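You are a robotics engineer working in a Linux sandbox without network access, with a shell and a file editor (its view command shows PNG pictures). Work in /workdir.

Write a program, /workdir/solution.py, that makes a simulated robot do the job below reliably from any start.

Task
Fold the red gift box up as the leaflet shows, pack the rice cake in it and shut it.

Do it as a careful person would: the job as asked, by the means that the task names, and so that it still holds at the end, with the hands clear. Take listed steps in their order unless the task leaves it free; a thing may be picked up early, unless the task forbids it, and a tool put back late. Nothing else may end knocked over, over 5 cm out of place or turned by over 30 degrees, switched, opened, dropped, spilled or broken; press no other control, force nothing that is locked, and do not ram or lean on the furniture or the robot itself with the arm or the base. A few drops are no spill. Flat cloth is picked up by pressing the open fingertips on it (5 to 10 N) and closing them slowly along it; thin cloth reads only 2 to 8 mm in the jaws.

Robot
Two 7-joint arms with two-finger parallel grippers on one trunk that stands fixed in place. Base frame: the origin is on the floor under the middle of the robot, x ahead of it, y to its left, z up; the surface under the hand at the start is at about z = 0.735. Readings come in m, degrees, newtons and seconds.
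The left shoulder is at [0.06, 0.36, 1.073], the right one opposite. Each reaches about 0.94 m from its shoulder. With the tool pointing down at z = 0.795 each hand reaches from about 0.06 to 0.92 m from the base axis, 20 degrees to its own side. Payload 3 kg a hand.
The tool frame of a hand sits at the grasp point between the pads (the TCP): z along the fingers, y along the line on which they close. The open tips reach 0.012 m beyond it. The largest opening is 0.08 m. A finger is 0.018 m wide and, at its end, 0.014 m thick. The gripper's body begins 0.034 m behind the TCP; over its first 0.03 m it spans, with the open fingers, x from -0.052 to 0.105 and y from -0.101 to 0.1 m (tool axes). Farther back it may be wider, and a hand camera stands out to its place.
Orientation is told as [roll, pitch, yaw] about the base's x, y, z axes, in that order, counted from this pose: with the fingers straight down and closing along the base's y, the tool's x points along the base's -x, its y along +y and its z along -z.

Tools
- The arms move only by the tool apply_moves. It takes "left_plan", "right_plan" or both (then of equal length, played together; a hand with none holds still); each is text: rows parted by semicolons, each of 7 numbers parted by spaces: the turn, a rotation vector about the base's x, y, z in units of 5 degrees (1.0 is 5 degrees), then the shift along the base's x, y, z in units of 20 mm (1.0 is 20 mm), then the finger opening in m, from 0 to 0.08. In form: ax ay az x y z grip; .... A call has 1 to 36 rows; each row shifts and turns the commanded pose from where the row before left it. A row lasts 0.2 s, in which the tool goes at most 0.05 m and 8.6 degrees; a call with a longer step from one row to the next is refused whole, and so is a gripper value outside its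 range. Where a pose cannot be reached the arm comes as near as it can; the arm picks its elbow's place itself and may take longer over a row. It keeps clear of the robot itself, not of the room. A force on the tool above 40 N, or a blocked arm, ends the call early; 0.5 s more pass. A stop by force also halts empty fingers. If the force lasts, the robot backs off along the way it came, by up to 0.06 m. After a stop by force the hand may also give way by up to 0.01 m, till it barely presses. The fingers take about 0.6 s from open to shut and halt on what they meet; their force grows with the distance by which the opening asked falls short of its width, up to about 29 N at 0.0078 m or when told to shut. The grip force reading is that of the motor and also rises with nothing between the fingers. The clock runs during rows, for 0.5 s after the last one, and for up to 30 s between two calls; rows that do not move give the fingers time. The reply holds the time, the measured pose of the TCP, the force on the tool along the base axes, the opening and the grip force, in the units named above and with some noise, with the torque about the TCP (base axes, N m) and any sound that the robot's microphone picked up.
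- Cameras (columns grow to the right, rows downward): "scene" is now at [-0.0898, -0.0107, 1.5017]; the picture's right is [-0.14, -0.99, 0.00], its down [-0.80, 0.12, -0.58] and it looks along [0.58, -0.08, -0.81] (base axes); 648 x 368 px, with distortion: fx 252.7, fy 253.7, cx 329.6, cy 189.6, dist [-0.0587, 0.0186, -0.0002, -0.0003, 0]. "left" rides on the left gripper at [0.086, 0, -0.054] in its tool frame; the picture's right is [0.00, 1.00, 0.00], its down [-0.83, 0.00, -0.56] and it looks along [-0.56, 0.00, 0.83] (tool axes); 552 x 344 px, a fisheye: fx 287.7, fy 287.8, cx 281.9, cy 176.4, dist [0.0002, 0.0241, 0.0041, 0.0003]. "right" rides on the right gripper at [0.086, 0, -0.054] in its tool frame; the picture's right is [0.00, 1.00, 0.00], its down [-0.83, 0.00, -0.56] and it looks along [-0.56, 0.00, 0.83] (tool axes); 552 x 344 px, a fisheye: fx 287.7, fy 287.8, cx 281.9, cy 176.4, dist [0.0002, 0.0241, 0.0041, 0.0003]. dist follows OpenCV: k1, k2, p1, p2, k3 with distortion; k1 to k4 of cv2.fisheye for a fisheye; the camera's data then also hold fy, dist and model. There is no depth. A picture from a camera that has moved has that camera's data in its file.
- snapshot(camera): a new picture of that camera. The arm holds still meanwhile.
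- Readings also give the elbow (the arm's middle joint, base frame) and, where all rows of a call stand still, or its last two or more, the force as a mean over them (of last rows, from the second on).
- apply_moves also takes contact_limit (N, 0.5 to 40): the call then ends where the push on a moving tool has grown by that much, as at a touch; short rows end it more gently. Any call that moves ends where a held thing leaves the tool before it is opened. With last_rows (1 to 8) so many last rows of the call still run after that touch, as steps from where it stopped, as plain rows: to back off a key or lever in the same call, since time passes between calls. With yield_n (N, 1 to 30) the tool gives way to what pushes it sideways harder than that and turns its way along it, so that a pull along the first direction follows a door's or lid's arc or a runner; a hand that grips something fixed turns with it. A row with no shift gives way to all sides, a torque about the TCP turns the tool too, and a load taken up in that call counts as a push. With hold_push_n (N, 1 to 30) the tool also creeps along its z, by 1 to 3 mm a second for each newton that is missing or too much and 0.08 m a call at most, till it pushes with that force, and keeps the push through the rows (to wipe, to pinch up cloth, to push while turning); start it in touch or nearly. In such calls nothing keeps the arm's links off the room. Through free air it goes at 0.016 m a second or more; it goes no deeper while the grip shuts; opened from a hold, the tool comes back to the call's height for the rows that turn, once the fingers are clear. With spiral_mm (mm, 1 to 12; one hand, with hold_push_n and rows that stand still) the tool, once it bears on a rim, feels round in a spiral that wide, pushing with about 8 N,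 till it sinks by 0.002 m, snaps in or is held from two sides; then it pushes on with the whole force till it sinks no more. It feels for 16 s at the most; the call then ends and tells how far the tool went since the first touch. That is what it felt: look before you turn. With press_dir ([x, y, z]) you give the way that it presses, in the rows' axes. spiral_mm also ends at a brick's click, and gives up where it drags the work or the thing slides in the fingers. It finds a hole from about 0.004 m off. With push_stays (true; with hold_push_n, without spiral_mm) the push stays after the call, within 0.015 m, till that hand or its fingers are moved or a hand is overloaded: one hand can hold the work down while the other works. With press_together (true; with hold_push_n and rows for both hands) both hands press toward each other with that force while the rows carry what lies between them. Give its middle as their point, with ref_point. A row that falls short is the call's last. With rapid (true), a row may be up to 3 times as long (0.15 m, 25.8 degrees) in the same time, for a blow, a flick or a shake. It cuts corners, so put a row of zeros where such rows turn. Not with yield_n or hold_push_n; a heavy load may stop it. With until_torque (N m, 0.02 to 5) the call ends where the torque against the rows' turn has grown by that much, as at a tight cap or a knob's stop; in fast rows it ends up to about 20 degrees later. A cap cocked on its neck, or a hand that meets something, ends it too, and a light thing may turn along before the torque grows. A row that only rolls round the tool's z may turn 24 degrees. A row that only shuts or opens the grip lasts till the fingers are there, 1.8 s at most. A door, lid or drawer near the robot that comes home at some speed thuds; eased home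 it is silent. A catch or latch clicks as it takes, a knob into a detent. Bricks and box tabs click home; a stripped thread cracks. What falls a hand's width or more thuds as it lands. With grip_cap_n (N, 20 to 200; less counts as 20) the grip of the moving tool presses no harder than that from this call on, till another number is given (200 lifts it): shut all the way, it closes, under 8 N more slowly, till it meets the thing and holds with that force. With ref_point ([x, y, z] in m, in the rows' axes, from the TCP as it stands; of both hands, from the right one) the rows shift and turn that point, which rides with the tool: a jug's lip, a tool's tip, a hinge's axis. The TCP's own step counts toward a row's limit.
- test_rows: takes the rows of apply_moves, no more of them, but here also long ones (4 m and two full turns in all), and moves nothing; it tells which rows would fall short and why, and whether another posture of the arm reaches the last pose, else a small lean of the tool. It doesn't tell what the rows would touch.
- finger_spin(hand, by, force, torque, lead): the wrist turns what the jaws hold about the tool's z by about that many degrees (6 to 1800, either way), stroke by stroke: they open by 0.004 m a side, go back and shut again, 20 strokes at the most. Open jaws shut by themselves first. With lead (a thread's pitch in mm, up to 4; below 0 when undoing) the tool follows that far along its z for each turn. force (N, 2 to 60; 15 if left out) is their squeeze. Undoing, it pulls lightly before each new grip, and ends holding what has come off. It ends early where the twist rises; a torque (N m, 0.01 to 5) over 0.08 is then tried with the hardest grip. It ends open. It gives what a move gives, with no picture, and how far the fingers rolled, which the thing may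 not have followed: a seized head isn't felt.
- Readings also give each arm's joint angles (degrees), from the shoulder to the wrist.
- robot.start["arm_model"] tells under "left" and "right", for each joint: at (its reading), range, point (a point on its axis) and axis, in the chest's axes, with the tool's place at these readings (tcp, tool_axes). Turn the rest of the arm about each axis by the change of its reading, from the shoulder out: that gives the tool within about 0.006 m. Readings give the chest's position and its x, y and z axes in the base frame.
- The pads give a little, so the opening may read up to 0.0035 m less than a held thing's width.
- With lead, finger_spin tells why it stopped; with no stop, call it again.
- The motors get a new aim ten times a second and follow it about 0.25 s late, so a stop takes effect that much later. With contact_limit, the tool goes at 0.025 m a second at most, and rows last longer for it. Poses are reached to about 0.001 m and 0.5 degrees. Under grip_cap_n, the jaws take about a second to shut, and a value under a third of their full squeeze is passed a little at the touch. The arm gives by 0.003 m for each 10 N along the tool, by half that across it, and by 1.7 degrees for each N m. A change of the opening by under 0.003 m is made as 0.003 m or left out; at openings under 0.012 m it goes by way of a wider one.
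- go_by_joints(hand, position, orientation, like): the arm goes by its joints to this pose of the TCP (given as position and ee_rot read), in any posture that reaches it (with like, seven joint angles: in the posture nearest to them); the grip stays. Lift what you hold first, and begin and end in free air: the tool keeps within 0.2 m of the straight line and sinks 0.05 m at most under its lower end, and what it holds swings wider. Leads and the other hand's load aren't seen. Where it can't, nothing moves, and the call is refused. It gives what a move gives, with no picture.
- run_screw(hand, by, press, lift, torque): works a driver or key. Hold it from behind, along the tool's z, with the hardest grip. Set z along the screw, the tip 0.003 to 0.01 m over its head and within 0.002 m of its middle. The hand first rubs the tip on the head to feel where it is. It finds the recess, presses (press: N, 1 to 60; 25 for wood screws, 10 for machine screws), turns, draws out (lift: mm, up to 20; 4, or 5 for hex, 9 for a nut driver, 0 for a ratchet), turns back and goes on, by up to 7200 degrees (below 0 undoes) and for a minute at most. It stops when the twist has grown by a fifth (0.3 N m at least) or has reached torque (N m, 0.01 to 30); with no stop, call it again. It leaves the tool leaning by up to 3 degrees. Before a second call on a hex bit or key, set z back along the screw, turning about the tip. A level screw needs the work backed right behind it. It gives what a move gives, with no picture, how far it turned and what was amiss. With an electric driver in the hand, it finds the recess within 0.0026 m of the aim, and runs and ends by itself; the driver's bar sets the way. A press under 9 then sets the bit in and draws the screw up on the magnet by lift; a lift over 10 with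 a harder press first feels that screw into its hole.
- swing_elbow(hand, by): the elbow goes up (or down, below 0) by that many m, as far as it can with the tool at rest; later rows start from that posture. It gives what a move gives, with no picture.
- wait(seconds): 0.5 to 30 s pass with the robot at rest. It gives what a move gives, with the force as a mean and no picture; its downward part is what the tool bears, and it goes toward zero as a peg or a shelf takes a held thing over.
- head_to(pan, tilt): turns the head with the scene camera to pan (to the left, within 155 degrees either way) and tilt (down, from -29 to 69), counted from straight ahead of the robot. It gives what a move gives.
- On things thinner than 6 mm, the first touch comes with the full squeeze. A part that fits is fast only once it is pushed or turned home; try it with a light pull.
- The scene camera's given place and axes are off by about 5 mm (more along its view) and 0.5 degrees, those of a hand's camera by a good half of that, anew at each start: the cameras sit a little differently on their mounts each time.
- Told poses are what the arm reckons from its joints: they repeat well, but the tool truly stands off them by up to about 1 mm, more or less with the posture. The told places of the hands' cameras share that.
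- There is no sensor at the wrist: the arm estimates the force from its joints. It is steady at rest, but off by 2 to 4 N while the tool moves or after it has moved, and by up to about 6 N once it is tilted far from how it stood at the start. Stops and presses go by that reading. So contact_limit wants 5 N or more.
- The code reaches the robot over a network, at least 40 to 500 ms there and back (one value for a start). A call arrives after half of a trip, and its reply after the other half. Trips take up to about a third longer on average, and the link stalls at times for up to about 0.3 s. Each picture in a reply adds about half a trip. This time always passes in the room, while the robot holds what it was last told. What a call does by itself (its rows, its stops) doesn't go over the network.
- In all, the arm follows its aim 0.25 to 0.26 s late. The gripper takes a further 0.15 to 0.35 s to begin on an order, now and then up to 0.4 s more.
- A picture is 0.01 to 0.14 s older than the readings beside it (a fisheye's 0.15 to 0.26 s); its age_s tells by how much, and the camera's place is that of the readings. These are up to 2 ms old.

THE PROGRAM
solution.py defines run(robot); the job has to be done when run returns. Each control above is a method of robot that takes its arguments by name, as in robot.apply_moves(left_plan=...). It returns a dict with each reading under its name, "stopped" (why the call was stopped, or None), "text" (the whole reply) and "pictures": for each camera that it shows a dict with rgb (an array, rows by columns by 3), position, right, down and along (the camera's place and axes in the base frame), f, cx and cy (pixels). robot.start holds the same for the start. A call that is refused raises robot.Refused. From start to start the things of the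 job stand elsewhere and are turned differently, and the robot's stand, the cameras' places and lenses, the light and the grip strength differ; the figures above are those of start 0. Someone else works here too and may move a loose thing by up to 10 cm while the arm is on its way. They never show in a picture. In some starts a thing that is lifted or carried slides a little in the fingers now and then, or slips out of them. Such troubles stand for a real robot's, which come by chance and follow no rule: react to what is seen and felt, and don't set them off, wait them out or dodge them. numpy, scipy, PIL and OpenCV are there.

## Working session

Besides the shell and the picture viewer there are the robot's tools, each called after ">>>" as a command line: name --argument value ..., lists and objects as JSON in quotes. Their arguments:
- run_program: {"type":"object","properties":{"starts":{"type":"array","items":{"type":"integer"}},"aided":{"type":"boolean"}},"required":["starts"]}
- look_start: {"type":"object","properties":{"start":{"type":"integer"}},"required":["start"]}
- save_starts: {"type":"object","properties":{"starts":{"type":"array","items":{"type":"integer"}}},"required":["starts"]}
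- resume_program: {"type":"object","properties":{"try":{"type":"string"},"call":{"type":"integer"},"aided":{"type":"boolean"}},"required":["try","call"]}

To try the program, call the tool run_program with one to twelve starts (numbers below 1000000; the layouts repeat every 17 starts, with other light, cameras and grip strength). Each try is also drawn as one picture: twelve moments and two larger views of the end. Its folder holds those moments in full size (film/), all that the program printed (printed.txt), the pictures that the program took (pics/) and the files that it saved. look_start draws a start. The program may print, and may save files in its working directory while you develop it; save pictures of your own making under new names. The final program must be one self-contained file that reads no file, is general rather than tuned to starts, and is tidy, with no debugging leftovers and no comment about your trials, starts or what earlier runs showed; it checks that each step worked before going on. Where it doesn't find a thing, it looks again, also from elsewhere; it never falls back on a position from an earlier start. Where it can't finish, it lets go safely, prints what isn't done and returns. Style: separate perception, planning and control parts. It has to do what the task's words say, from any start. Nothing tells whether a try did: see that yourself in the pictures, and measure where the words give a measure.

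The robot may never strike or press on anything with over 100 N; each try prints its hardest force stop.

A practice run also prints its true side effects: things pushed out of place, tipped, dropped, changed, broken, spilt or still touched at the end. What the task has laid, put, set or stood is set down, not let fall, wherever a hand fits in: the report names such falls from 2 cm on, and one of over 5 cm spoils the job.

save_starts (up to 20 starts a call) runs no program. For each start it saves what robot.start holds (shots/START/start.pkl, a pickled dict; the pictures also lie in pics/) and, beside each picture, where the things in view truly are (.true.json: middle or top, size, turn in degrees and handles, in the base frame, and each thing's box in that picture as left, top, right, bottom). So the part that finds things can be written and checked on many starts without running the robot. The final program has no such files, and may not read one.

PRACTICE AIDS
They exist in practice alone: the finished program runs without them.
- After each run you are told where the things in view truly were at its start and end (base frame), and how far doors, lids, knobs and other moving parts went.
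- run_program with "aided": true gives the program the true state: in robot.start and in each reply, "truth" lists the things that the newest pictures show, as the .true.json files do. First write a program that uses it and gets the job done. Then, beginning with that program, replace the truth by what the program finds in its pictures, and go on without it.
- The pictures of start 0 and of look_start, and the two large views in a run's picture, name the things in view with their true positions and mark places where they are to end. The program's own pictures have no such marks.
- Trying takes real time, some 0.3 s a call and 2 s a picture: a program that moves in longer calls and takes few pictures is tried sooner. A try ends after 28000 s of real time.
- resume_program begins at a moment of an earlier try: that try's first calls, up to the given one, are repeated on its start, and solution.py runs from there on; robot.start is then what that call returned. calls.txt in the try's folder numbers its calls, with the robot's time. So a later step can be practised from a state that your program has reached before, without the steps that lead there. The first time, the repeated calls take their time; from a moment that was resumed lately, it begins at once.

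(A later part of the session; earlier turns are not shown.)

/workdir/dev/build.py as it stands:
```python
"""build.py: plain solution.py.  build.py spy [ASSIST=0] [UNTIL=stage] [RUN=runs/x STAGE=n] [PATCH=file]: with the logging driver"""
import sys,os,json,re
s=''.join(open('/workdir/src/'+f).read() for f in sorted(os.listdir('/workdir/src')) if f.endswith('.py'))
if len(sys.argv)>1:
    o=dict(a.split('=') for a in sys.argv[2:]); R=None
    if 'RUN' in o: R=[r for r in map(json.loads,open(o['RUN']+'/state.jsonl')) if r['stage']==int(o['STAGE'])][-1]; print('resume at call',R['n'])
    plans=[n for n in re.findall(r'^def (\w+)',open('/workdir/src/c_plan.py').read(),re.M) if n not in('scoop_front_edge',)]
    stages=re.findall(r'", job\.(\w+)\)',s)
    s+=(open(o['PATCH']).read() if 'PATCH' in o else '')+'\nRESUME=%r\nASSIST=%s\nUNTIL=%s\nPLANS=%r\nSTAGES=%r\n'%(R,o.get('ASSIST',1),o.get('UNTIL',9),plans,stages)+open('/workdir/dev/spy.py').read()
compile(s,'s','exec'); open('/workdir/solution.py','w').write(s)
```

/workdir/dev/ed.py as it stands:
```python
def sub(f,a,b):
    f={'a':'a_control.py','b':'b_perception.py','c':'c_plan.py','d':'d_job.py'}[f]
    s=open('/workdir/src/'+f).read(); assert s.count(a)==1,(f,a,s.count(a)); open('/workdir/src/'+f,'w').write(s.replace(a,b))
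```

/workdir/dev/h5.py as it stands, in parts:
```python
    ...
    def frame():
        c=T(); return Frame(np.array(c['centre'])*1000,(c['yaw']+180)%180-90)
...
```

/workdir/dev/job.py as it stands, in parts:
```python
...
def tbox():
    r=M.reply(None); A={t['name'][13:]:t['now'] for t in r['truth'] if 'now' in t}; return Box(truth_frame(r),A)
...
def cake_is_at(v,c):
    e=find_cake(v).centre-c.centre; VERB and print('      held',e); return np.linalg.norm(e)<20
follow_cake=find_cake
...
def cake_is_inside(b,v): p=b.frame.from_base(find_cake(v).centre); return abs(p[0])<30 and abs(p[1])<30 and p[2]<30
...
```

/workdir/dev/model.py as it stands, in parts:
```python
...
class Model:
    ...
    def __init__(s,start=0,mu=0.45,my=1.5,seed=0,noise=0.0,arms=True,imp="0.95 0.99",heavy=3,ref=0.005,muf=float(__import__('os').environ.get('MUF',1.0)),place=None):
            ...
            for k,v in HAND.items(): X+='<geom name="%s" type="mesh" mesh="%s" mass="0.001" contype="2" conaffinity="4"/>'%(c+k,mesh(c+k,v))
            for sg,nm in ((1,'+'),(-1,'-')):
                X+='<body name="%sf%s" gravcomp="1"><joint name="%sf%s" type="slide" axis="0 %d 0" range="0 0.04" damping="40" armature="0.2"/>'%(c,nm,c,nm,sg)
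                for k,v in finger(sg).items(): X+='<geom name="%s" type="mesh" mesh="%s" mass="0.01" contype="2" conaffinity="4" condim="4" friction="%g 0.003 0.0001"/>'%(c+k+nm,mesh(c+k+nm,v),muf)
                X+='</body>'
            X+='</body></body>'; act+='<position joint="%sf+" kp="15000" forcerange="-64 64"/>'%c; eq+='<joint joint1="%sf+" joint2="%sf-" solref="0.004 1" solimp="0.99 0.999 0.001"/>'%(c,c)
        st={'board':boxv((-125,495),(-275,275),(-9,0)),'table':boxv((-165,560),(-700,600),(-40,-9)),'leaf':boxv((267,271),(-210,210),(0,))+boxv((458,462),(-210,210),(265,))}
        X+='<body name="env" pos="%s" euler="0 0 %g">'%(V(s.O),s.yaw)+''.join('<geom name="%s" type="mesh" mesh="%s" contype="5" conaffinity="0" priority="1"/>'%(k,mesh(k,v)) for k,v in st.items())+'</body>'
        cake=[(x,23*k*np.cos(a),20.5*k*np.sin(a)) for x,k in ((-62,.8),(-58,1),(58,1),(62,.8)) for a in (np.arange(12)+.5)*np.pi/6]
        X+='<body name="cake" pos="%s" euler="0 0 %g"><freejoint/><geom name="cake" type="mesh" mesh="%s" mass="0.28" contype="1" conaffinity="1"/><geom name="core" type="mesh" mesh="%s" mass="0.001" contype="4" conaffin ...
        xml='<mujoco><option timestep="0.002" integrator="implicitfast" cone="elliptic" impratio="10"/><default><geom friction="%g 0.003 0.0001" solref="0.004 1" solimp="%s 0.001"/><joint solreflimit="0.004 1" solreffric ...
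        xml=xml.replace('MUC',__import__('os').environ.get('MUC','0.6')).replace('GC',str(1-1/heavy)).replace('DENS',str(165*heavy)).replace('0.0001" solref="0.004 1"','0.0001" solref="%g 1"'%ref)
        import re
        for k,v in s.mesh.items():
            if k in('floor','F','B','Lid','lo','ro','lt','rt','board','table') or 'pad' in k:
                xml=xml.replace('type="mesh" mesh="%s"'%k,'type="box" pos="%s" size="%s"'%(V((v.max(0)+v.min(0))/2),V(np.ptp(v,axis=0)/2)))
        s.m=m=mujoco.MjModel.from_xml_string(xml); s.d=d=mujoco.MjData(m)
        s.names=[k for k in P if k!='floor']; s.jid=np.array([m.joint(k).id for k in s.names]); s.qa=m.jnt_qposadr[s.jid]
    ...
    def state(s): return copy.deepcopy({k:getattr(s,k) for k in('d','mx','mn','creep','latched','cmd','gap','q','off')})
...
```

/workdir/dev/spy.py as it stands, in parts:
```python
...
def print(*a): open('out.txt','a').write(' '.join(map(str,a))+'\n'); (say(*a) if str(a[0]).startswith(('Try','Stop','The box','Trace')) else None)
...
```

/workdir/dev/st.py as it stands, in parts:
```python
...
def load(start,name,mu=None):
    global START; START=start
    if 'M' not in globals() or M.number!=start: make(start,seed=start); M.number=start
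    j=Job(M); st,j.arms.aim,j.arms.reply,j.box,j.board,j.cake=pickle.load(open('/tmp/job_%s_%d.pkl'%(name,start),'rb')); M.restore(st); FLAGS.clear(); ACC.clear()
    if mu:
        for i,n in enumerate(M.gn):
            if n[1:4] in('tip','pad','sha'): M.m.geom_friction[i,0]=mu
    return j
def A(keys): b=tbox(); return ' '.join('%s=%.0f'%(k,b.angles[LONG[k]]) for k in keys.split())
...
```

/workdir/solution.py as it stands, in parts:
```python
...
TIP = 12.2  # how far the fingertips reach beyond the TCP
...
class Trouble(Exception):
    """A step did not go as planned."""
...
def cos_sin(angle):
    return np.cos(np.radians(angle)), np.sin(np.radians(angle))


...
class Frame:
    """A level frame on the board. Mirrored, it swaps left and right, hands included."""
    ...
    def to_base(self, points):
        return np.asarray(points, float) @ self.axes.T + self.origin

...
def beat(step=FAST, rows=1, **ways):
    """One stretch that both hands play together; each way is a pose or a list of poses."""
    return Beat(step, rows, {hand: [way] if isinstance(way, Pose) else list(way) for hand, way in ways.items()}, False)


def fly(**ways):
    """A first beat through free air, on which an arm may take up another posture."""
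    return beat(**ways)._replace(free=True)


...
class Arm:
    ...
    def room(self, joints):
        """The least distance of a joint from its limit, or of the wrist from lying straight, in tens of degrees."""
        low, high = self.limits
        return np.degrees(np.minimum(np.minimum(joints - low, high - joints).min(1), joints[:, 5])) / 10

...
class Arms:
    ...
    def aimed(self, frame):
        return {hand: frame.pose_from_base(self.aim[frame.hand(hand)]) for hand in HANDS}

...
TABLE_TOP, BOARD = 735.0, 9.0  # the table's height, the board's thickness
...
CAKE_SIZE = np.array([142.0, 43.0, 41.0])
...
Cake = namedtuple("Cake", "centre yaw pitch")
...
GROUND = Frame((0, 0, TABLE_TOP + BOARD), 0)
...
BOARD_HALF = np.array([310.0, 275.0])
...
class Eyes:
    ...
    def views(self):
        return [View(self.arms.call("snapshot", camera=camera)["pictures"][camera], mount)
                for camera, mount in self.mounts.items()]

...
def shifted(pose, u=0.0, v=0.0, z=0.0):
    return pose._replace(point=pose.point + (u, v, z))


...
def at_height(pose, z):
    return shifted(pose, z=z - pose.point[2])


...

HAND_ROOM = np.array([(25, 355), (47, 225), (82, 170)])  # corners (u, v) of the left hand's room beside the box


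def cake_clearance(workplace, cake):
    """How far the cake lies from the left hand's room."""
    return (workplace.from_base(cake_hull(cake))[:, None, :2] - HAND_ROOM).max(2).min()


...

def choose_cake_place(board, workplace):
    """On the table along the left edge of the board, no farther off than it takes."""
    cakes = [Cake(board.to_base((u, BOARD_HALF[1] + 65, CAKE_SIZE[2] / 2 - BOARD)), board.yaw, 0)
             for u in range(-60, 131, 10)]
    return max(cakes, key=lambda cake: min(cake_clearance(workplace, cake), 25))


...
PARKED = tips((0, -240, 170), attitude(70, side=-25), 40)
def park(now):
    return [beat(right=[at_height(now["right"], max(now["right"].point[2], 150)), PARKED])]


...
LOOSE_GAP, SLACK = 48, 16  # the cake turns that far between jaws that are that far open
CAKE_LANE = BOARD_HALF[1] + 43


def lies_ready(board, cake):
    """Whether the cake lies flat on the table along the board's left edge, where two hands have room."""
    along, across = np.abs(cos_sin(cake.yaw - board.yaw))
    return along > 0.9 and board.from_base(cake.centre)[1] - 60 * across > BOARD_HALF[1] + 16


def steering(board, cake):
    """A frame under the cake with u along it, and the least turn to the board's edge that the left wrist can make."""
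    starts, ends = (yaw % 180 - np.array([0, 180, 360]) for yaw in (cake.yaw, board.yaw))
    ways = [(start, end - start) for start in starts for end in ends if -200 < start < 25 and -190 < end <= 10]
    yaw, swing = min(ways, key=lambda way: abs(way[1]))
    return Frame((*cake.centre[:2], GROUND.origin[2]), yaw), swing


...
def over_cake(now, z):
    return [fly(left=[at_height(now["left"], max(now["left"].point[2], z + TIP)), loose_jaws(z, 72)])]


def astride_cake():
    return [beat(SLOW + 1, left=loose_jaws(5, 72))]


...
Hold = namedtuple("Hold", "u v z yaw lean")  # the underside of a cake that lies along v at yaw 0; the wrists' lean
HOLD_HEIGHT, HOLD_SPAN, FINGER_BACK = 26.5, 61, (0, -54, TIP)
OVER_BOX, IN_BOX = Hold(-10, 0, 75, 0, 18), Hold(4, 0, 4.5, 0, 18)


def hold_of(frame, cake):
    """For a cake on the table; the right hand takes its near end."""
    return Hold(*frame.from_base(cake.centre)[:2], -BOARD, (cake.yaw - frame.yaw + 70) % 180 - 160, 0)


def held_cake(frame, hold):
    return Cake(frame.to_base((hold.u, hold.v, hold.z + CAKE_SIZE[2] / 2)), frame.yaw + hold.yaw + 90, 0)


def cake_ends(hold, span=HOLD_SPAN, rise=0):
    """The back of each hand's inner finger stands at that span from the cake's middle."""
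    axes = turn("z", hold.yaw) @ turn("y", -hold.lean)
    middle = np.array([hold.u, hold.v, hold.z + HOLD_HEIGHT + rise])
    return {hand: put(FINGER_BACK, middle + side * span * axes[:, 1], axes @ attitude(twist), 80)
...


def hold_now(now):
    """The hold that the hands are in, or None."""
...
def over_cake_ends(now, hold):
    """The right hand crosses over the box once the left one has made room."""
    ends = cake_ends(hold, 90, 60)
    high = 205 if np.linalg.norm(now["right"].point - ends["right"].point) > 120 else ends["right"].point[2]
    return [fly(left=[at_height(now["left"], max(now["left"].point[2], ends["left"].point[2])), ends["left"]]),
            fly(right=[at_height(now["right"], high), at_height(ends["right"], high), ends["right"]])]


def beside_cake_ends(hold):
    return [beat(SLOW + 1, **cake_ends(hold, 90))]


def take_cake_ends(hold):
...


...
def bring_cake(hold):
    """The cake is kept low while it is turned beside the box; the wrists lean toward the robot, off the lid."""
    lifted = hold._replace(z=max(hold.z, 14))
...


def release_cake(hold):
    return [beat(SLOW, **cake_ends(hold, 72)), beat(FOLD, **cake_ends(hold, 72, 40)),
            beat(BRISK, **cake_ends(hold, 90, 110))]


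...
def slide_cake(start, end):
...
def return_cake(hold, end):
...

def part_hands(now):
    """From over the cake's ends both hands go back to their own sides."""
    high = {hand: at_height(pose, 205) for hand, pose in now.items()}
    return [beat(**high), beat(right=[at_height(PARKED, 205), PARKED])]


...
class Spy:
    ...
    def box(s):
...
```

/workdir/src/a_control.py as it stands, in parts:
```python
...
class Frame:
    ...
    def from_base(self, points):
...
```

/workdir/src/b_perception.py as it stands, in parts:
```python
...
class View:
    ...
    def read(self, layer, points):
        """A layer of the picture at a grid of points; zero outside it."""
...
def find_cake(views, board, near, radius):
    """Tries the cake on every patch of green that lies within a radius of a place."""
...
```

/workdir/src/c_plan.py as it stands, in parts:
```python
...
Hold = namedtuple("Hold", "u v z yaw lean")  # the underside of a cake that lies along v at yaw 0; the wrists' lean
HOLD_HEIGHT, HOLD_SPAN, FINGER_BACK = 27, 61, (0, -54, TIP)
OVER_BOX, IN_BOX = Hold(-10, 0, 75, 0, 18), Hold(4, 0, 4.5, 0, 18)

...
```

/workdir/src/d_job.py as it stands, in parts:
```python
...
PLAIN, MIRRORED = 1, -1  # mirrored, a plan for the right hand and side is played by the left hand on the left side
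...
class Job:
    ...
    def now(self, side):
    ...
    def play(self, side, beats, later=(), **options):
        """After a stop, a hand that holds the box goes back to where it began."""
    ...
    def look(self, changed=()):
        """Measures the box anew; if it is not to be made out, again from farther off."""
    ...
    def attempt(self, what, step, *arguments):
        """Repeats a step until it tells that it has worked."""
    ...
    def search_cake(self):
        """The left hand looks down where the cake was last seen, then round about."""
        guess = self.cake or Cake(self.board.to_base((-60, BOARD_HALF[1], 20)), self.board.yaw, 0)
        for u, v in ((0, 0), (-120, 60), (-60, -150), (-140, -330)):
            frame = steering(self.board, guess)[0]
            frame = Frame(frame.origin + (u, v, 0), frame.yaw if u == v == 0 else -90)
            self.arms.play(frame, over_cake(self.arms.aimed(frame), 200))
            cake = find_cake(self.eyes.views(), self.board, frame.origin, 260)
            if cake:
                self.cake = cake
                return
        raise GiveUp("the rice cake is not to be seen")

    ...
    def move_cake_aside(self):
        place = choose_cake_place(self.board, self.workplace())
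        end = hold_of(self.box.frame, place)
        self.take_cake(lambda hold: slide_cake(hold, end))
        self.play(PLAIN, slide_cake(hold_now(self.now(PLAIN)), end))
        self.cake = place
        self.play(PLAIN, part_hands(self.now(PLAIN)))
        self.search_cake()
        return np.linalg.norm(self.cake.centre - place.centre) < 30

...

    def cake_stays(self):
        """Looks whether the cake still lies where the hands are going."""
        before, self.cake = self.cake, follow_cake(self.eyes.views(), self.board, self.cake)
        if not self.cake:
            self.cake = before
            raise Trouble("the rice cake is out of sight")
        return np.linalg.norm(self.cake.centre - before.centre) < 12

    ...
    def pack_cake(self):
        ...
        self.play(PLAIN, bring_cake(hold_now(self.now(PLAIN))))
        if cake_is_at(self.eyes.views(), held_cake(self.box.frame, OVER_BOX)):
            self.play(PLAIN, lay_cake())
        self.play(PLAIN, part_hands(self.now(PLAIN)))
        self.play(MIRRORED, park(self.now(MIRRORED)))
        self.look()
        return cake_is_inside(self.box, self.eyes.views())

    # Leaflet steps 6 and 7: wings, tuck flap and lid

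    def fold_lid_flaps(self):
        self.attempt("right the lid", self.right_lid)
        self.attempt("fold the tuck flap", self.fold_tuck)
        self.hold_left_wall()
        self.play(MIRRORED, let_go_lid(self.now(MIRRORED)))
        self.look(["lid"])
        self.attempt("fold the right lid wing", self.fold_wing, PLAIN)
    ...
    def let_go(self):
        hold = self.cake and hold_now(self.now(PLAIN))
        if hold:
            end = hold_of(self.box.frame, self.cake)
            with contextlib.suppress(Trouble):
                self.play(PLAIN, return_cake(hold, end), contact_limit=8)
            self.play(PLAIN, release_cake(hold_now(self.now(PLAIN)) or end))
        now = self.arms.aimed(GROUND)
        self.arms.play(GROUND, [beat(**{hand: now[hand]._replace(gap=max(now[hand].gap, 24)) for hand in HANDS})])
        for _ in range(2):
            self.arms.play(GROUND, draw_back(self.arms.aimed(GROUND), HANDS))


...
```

```bash
cd /workdir && export OMP_NUM_THREADS=1 OPENBLAS_NUM_THREADS=1 && sed -i 's/((-62,.8),(-58,1),(58,1),(62,.8))/((-64.5,.8),(-60,1),(60,1),(64.5,.8))/; s/boxv((-61,61)/boxv((-64,64)/g' dev/model.py && cat > dev/c7.py <<'E'
exec(open('/workdir/dev/st.py').read())
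for s in [int(a) for a in sys.argv[1:] if a[0]!='-']:
    j=load(s,'pack_cake'); t0=M.d.time
    try: j.pack_cake()
    except (GiveUp,Trouble) as e: print('GAVE UP',e)
    c=find_cake(0); print(s,'t=%.0f'%(M.d.time-t0),tbox().frame.from_base(c.centre),A('Lid lw rw'),FLAGS,flush=True)
E
python3 dev/c7.py -v 5 | cut -c1-330 | head -30
```

```text
over_cake t=237 d[ 0. -0.] y0.0 |  | 
over_cake_ends t=240 d[ 0. -0.] y0.0 |  | 
 t=244 d[ 0. -0.] y0.0 |  | 
take_cake_ends+carry_cake+carry_cake+bring_cake+carry_cake+release_cake+lay_cake t=246 d[ 0. -0.] y0.0 |  | 
beside_cake_ends t=248 d[ 0. -0.] y0.0 |  | 
take_cake_ends t=251 d[ 0. -0.] y0.0 |  | Ltip-/core=8 Rtip-/core=8
carry_cake+carry_cake+bring_cake t=260 d[0. 0.] y0.0 |  | Ltip-/core=8 Rtip-/core=8
      held [ 1. -0. -0.]
carry_cake+release_cake+lay_cake t=265 d[1. 0.] y-0.0 |  | Ltip-/core=8 Rtip-/core=8 cake/floor=11
part_hands t=269 d[ 0. -0.] y0.0 |  | 
park~ t=272 d[ 0. -0.] y0.0 |  | 
      look: off [1. 0.] -0 
5 t=38 [21.  0. 23.] Lid=-47 lw=71 rw=-0 []
```

```bash
cd /workdir && export OMP_NUM_THREADS=1 OPENBLAS_NUM_THREADS=1 && (NOISE=1 python3 dev/c7.py 0 1 2 3 4 5 6 7 8 > /tmp/a.txt 2>&1 & NOISE=1 python3 dev/c7.py 9 10 11 12 13 14 15 16 > /tmp/b.txt 2>&1; wait); cat /tmp/a.txt /tmp/b.txt | sed "s/[LR]tip[+-]\/core=[0-9]* \?//g; s/'[a-z_+]*:',\? \?//g; s/carry_cake+//g" | cut -c1-300 | head -40; ls runs | grep "^065"; python3 - <<'E'
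import json,glob
for d in sorted(glob.glob('/workdir/runs/065_*')):
    try: print(d[-8:],[(r['stage'],r['n']) for r in map(json.loads,open(d+'/state.jsonl')) if r['stage'] in (4,5)])
    except Exception as e: print(d,e)
E
```

```text
0 t=39 [24.  0. 23.] Lid=-47 lw=71 rw=-0 []
1 t=38 [12.  1. 22.] Lid=-47 lw=71 rw=-0 []
2 t=38 [24.  0. 23.] Lid=-47 lw=71 rw=-0 ['release_cake+lay_cake:B/cake=1']
3 t=38 [19. 10. 20.] Lid=-47 lw=71 rw=-0 ['release_cake+lay_cake:B/cake=1']
4 t=40 [21.  1. 24.] Lid=-47 lw=71 rw=-0 []
5 t=38 [19. -0. 22.] Lid=-47 lw=71 rw=-0 []
6 t=40 [23. -0. 23.] Lid=-47 lw=71 rw=-0 ['release_cake+lay_cake:B/cake=3']
7 t=36 [25. -1. 23.] Lid=-47 lw=71 rw=-0 ['release_cake+lay_cake:B/cake=1']
8 t=38 [11.  2. 24.] Lid=-47 lw=71 rw=-0 []
9 t=40 [22.  0. 23.] Lid=-47 lw=71 rw=-0 ['release_cake+lay_cake:B/cake=1']
10 t=38 [21.  2. 23.] Lid=-47 lw=71 rw=-0 ['release_cake+lay_cake:B/cake=1']
11 t=40 [21. -0. 24.] Lid=-47 lw=71 rw=-0 []
12 t=38 [10. -0. 23.] Lid=-47 lw=71 rw=-0 []
13 t=38 [21.  1. 24.] Lid=-47 lw=71 rw=-0 ['release_cake+lay_cake:B/cake=2']
14 t=38 [23.  1. 23.] Lid=-47 lw=71 rw=-0 []
15 t=38 [22. -1. 25.] Lid=-47 lw=71 rw=-0 []
16 t=38 [-2. -0. 23.] Lid=-47 lw=71 rw=-0 []
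065_start307
065_start308
065_start309
065_start310
065_start311
065_start312
065_start313
065_start314
065_start315
065_start316
065_start317
065_start321
start307 [(4, 119), (5, 134)]
start308 []
start309 [(4, 127), (5, 142)]
start310 [(4, 119), (5, 133)]
start311 [(4, 119), (5, 134)]
start312 [(4, 121), (5, 135)]
start313 [(4, 145), (5, 159)]
start314 [(4, 119), (5, 136)]
start315 [(4, 126), (5, 141)]
start316 [(4, 137), (5, 153)]
start317 [(4, 120), (5, 136)]
start321 [(4, 119), (5, 134)]
```

```bash
cd /workdir && python3 dev/build.py spy ASSIST=0 RUN=runs/065_start307 STAGE=5
```

```text
resume at call 134
```

>>> resume_program --try "065_start307" --call 134 --aided true

```text
start 307: the program ran to its end; ended at 499 s after 99 calls; force stops 0; side effects: none; picture: runs/089_start307/film.png
truly, at the start (base frame, m): red gift box middle [0.425, -0.085, 0.745], turned -91.0 degrees; rice cake middle [0.563, 0.227, 0.761], turned 50.0 degrees; red gift box inside top [0.429, -0.085, 0.747], turned -91.0 degrees; red gift box right lid wing middle [0.574, -0.195, 0.745], turned to 0.0 degrees (shut 90.0, open 0.0); red gift box right back ear middle [0.499, -0.201, 0.745], turned to 0.0 degrees (shut 90.0, open 0.0); red gift box lid middle [0.576, -0.086, 0.745], turned to -0.0 degrees (shut 90.0, open 0.0); red gift box back wall middle [0.501, -0.086, 0.745], turned to -0.0 degrees (shut 90.0, open 0.0); red gift box right outer wall middle [0.424, -0.213, 0.745], turned to 0.0 degrees (shut 90.0, open 0.0); gift box work board middle [0.61, -0.087, 0.739], turned -91.0 degrees; red gift box tuck flap middle [0.646, -0.087, 0.745], turned to -0.0 degrees (shut 90.0, open 0.0); gift box leaflet middle [0.789, -0.089, 0.877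], turned -91.0 degrees; red gift box right wall top middle [0.424, -0.246, 0.745], turned to -0.0 degrees (shut 90.0, open 0.0); red gift box right inner wall middle [0.423, -0.278, 0.745], turned to -0.0 degrees (shut 90.0, open 0.0); red gift box right front ear middle [0.35, -0.199, 0.745], turned to -0.0 degrees (shut 90.0, open 0.0); red gift box left lid wing middle [0.576, 0.022, 0.745], turned to 0.0 degrees (shut 90.0, open 0.0); red gift box left back ear middle [0.501, 0.029, 0.745], turned to 0.0 degrees (shut 90.0, open 0.0)
truly, at the end (base frame, m): red gift box right wall top middle [0.475, -0.248, 0.805], turned to 88.7 degrees (shut 90.0, open 0.0); red gift box left wall top middle [0.468, -0.058, 0.804], turned to 89.3 degrees (shut 90.0, open 0.0); red gift box right outer wall middle [0.476, -0.252, 0.775], turned to 89.5 degrees (shut 90.0, open 0.0); red gift box left outer wall middle [0.468, -0.055, 0.775], turned to 89.5 degrees (shut 90.0, open 0.0); red gift box right inner wall middle [0.475, -0.245, 0.776], turned to 90.6 degrees (shut 90.0, open 0.0); red gift box left inner wall middle [0.468, -0.062, 0.776], turned to 90.0 degrees (shut 90.0, open 0.0); red gift box lid middle [0.472, -0.153, 0.803], turned to 91.4 degrees (shut 90.0, open 0.0); red gift box front wall middle [0.425, -0.155, 0.775], turned to 89.5 degrees (shut 90.0, open 0.0); gift box work board middle [0.611, -0.087, 0.739], turned -91.0 degrees; gift box leaflet middle [0.789, -0.089, 0.877], turned -91.0 degrees
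truly, parts that move: red gift box right lid wing turns from 90 (shut) to 0 (open) degrees: 0 at the start, -0.8 to 112.3 on the way, 88.9 at the end; red gift box right back ear turns from 90 (shut) to 0 (open) degrees: 0 at the start, -0.1 to 89.9 on the way, 89.4 at the end; red gift box lid turns from 90 (shut) to 0 (open) degrees: -0 at the start, -51.9 to 91.4 on the way, 91.4 at the end; red gift box back wall turns from 90 (shut) to 0 (open) degrees: -0 at the start, -0 to 97.9 on the way, 90.9 at the end; red gift box right outer wall turns from 90 (shut) to 0 (open) degrees: 0 at the start, 0 to 90.4 on the way, 89.5 at the end; red gift box tuck flap turns from 90 (shut) to 0 (open) degrees: -0 at the start, -1.5 to 134.6 on the way, 88.1 at the end; red gift box right wall top turns from 90 (shut) to 0 (open) degrees: -0 at the start, -0 to 92.3 on the way, 88.7 at the end; red gift box right inner wall turns from 90 (shut) to 0 (open) degrees: -0 at the start, -0 to 109.7 on the way, 90.6 at the end
The box is folded, packed and shut.
```

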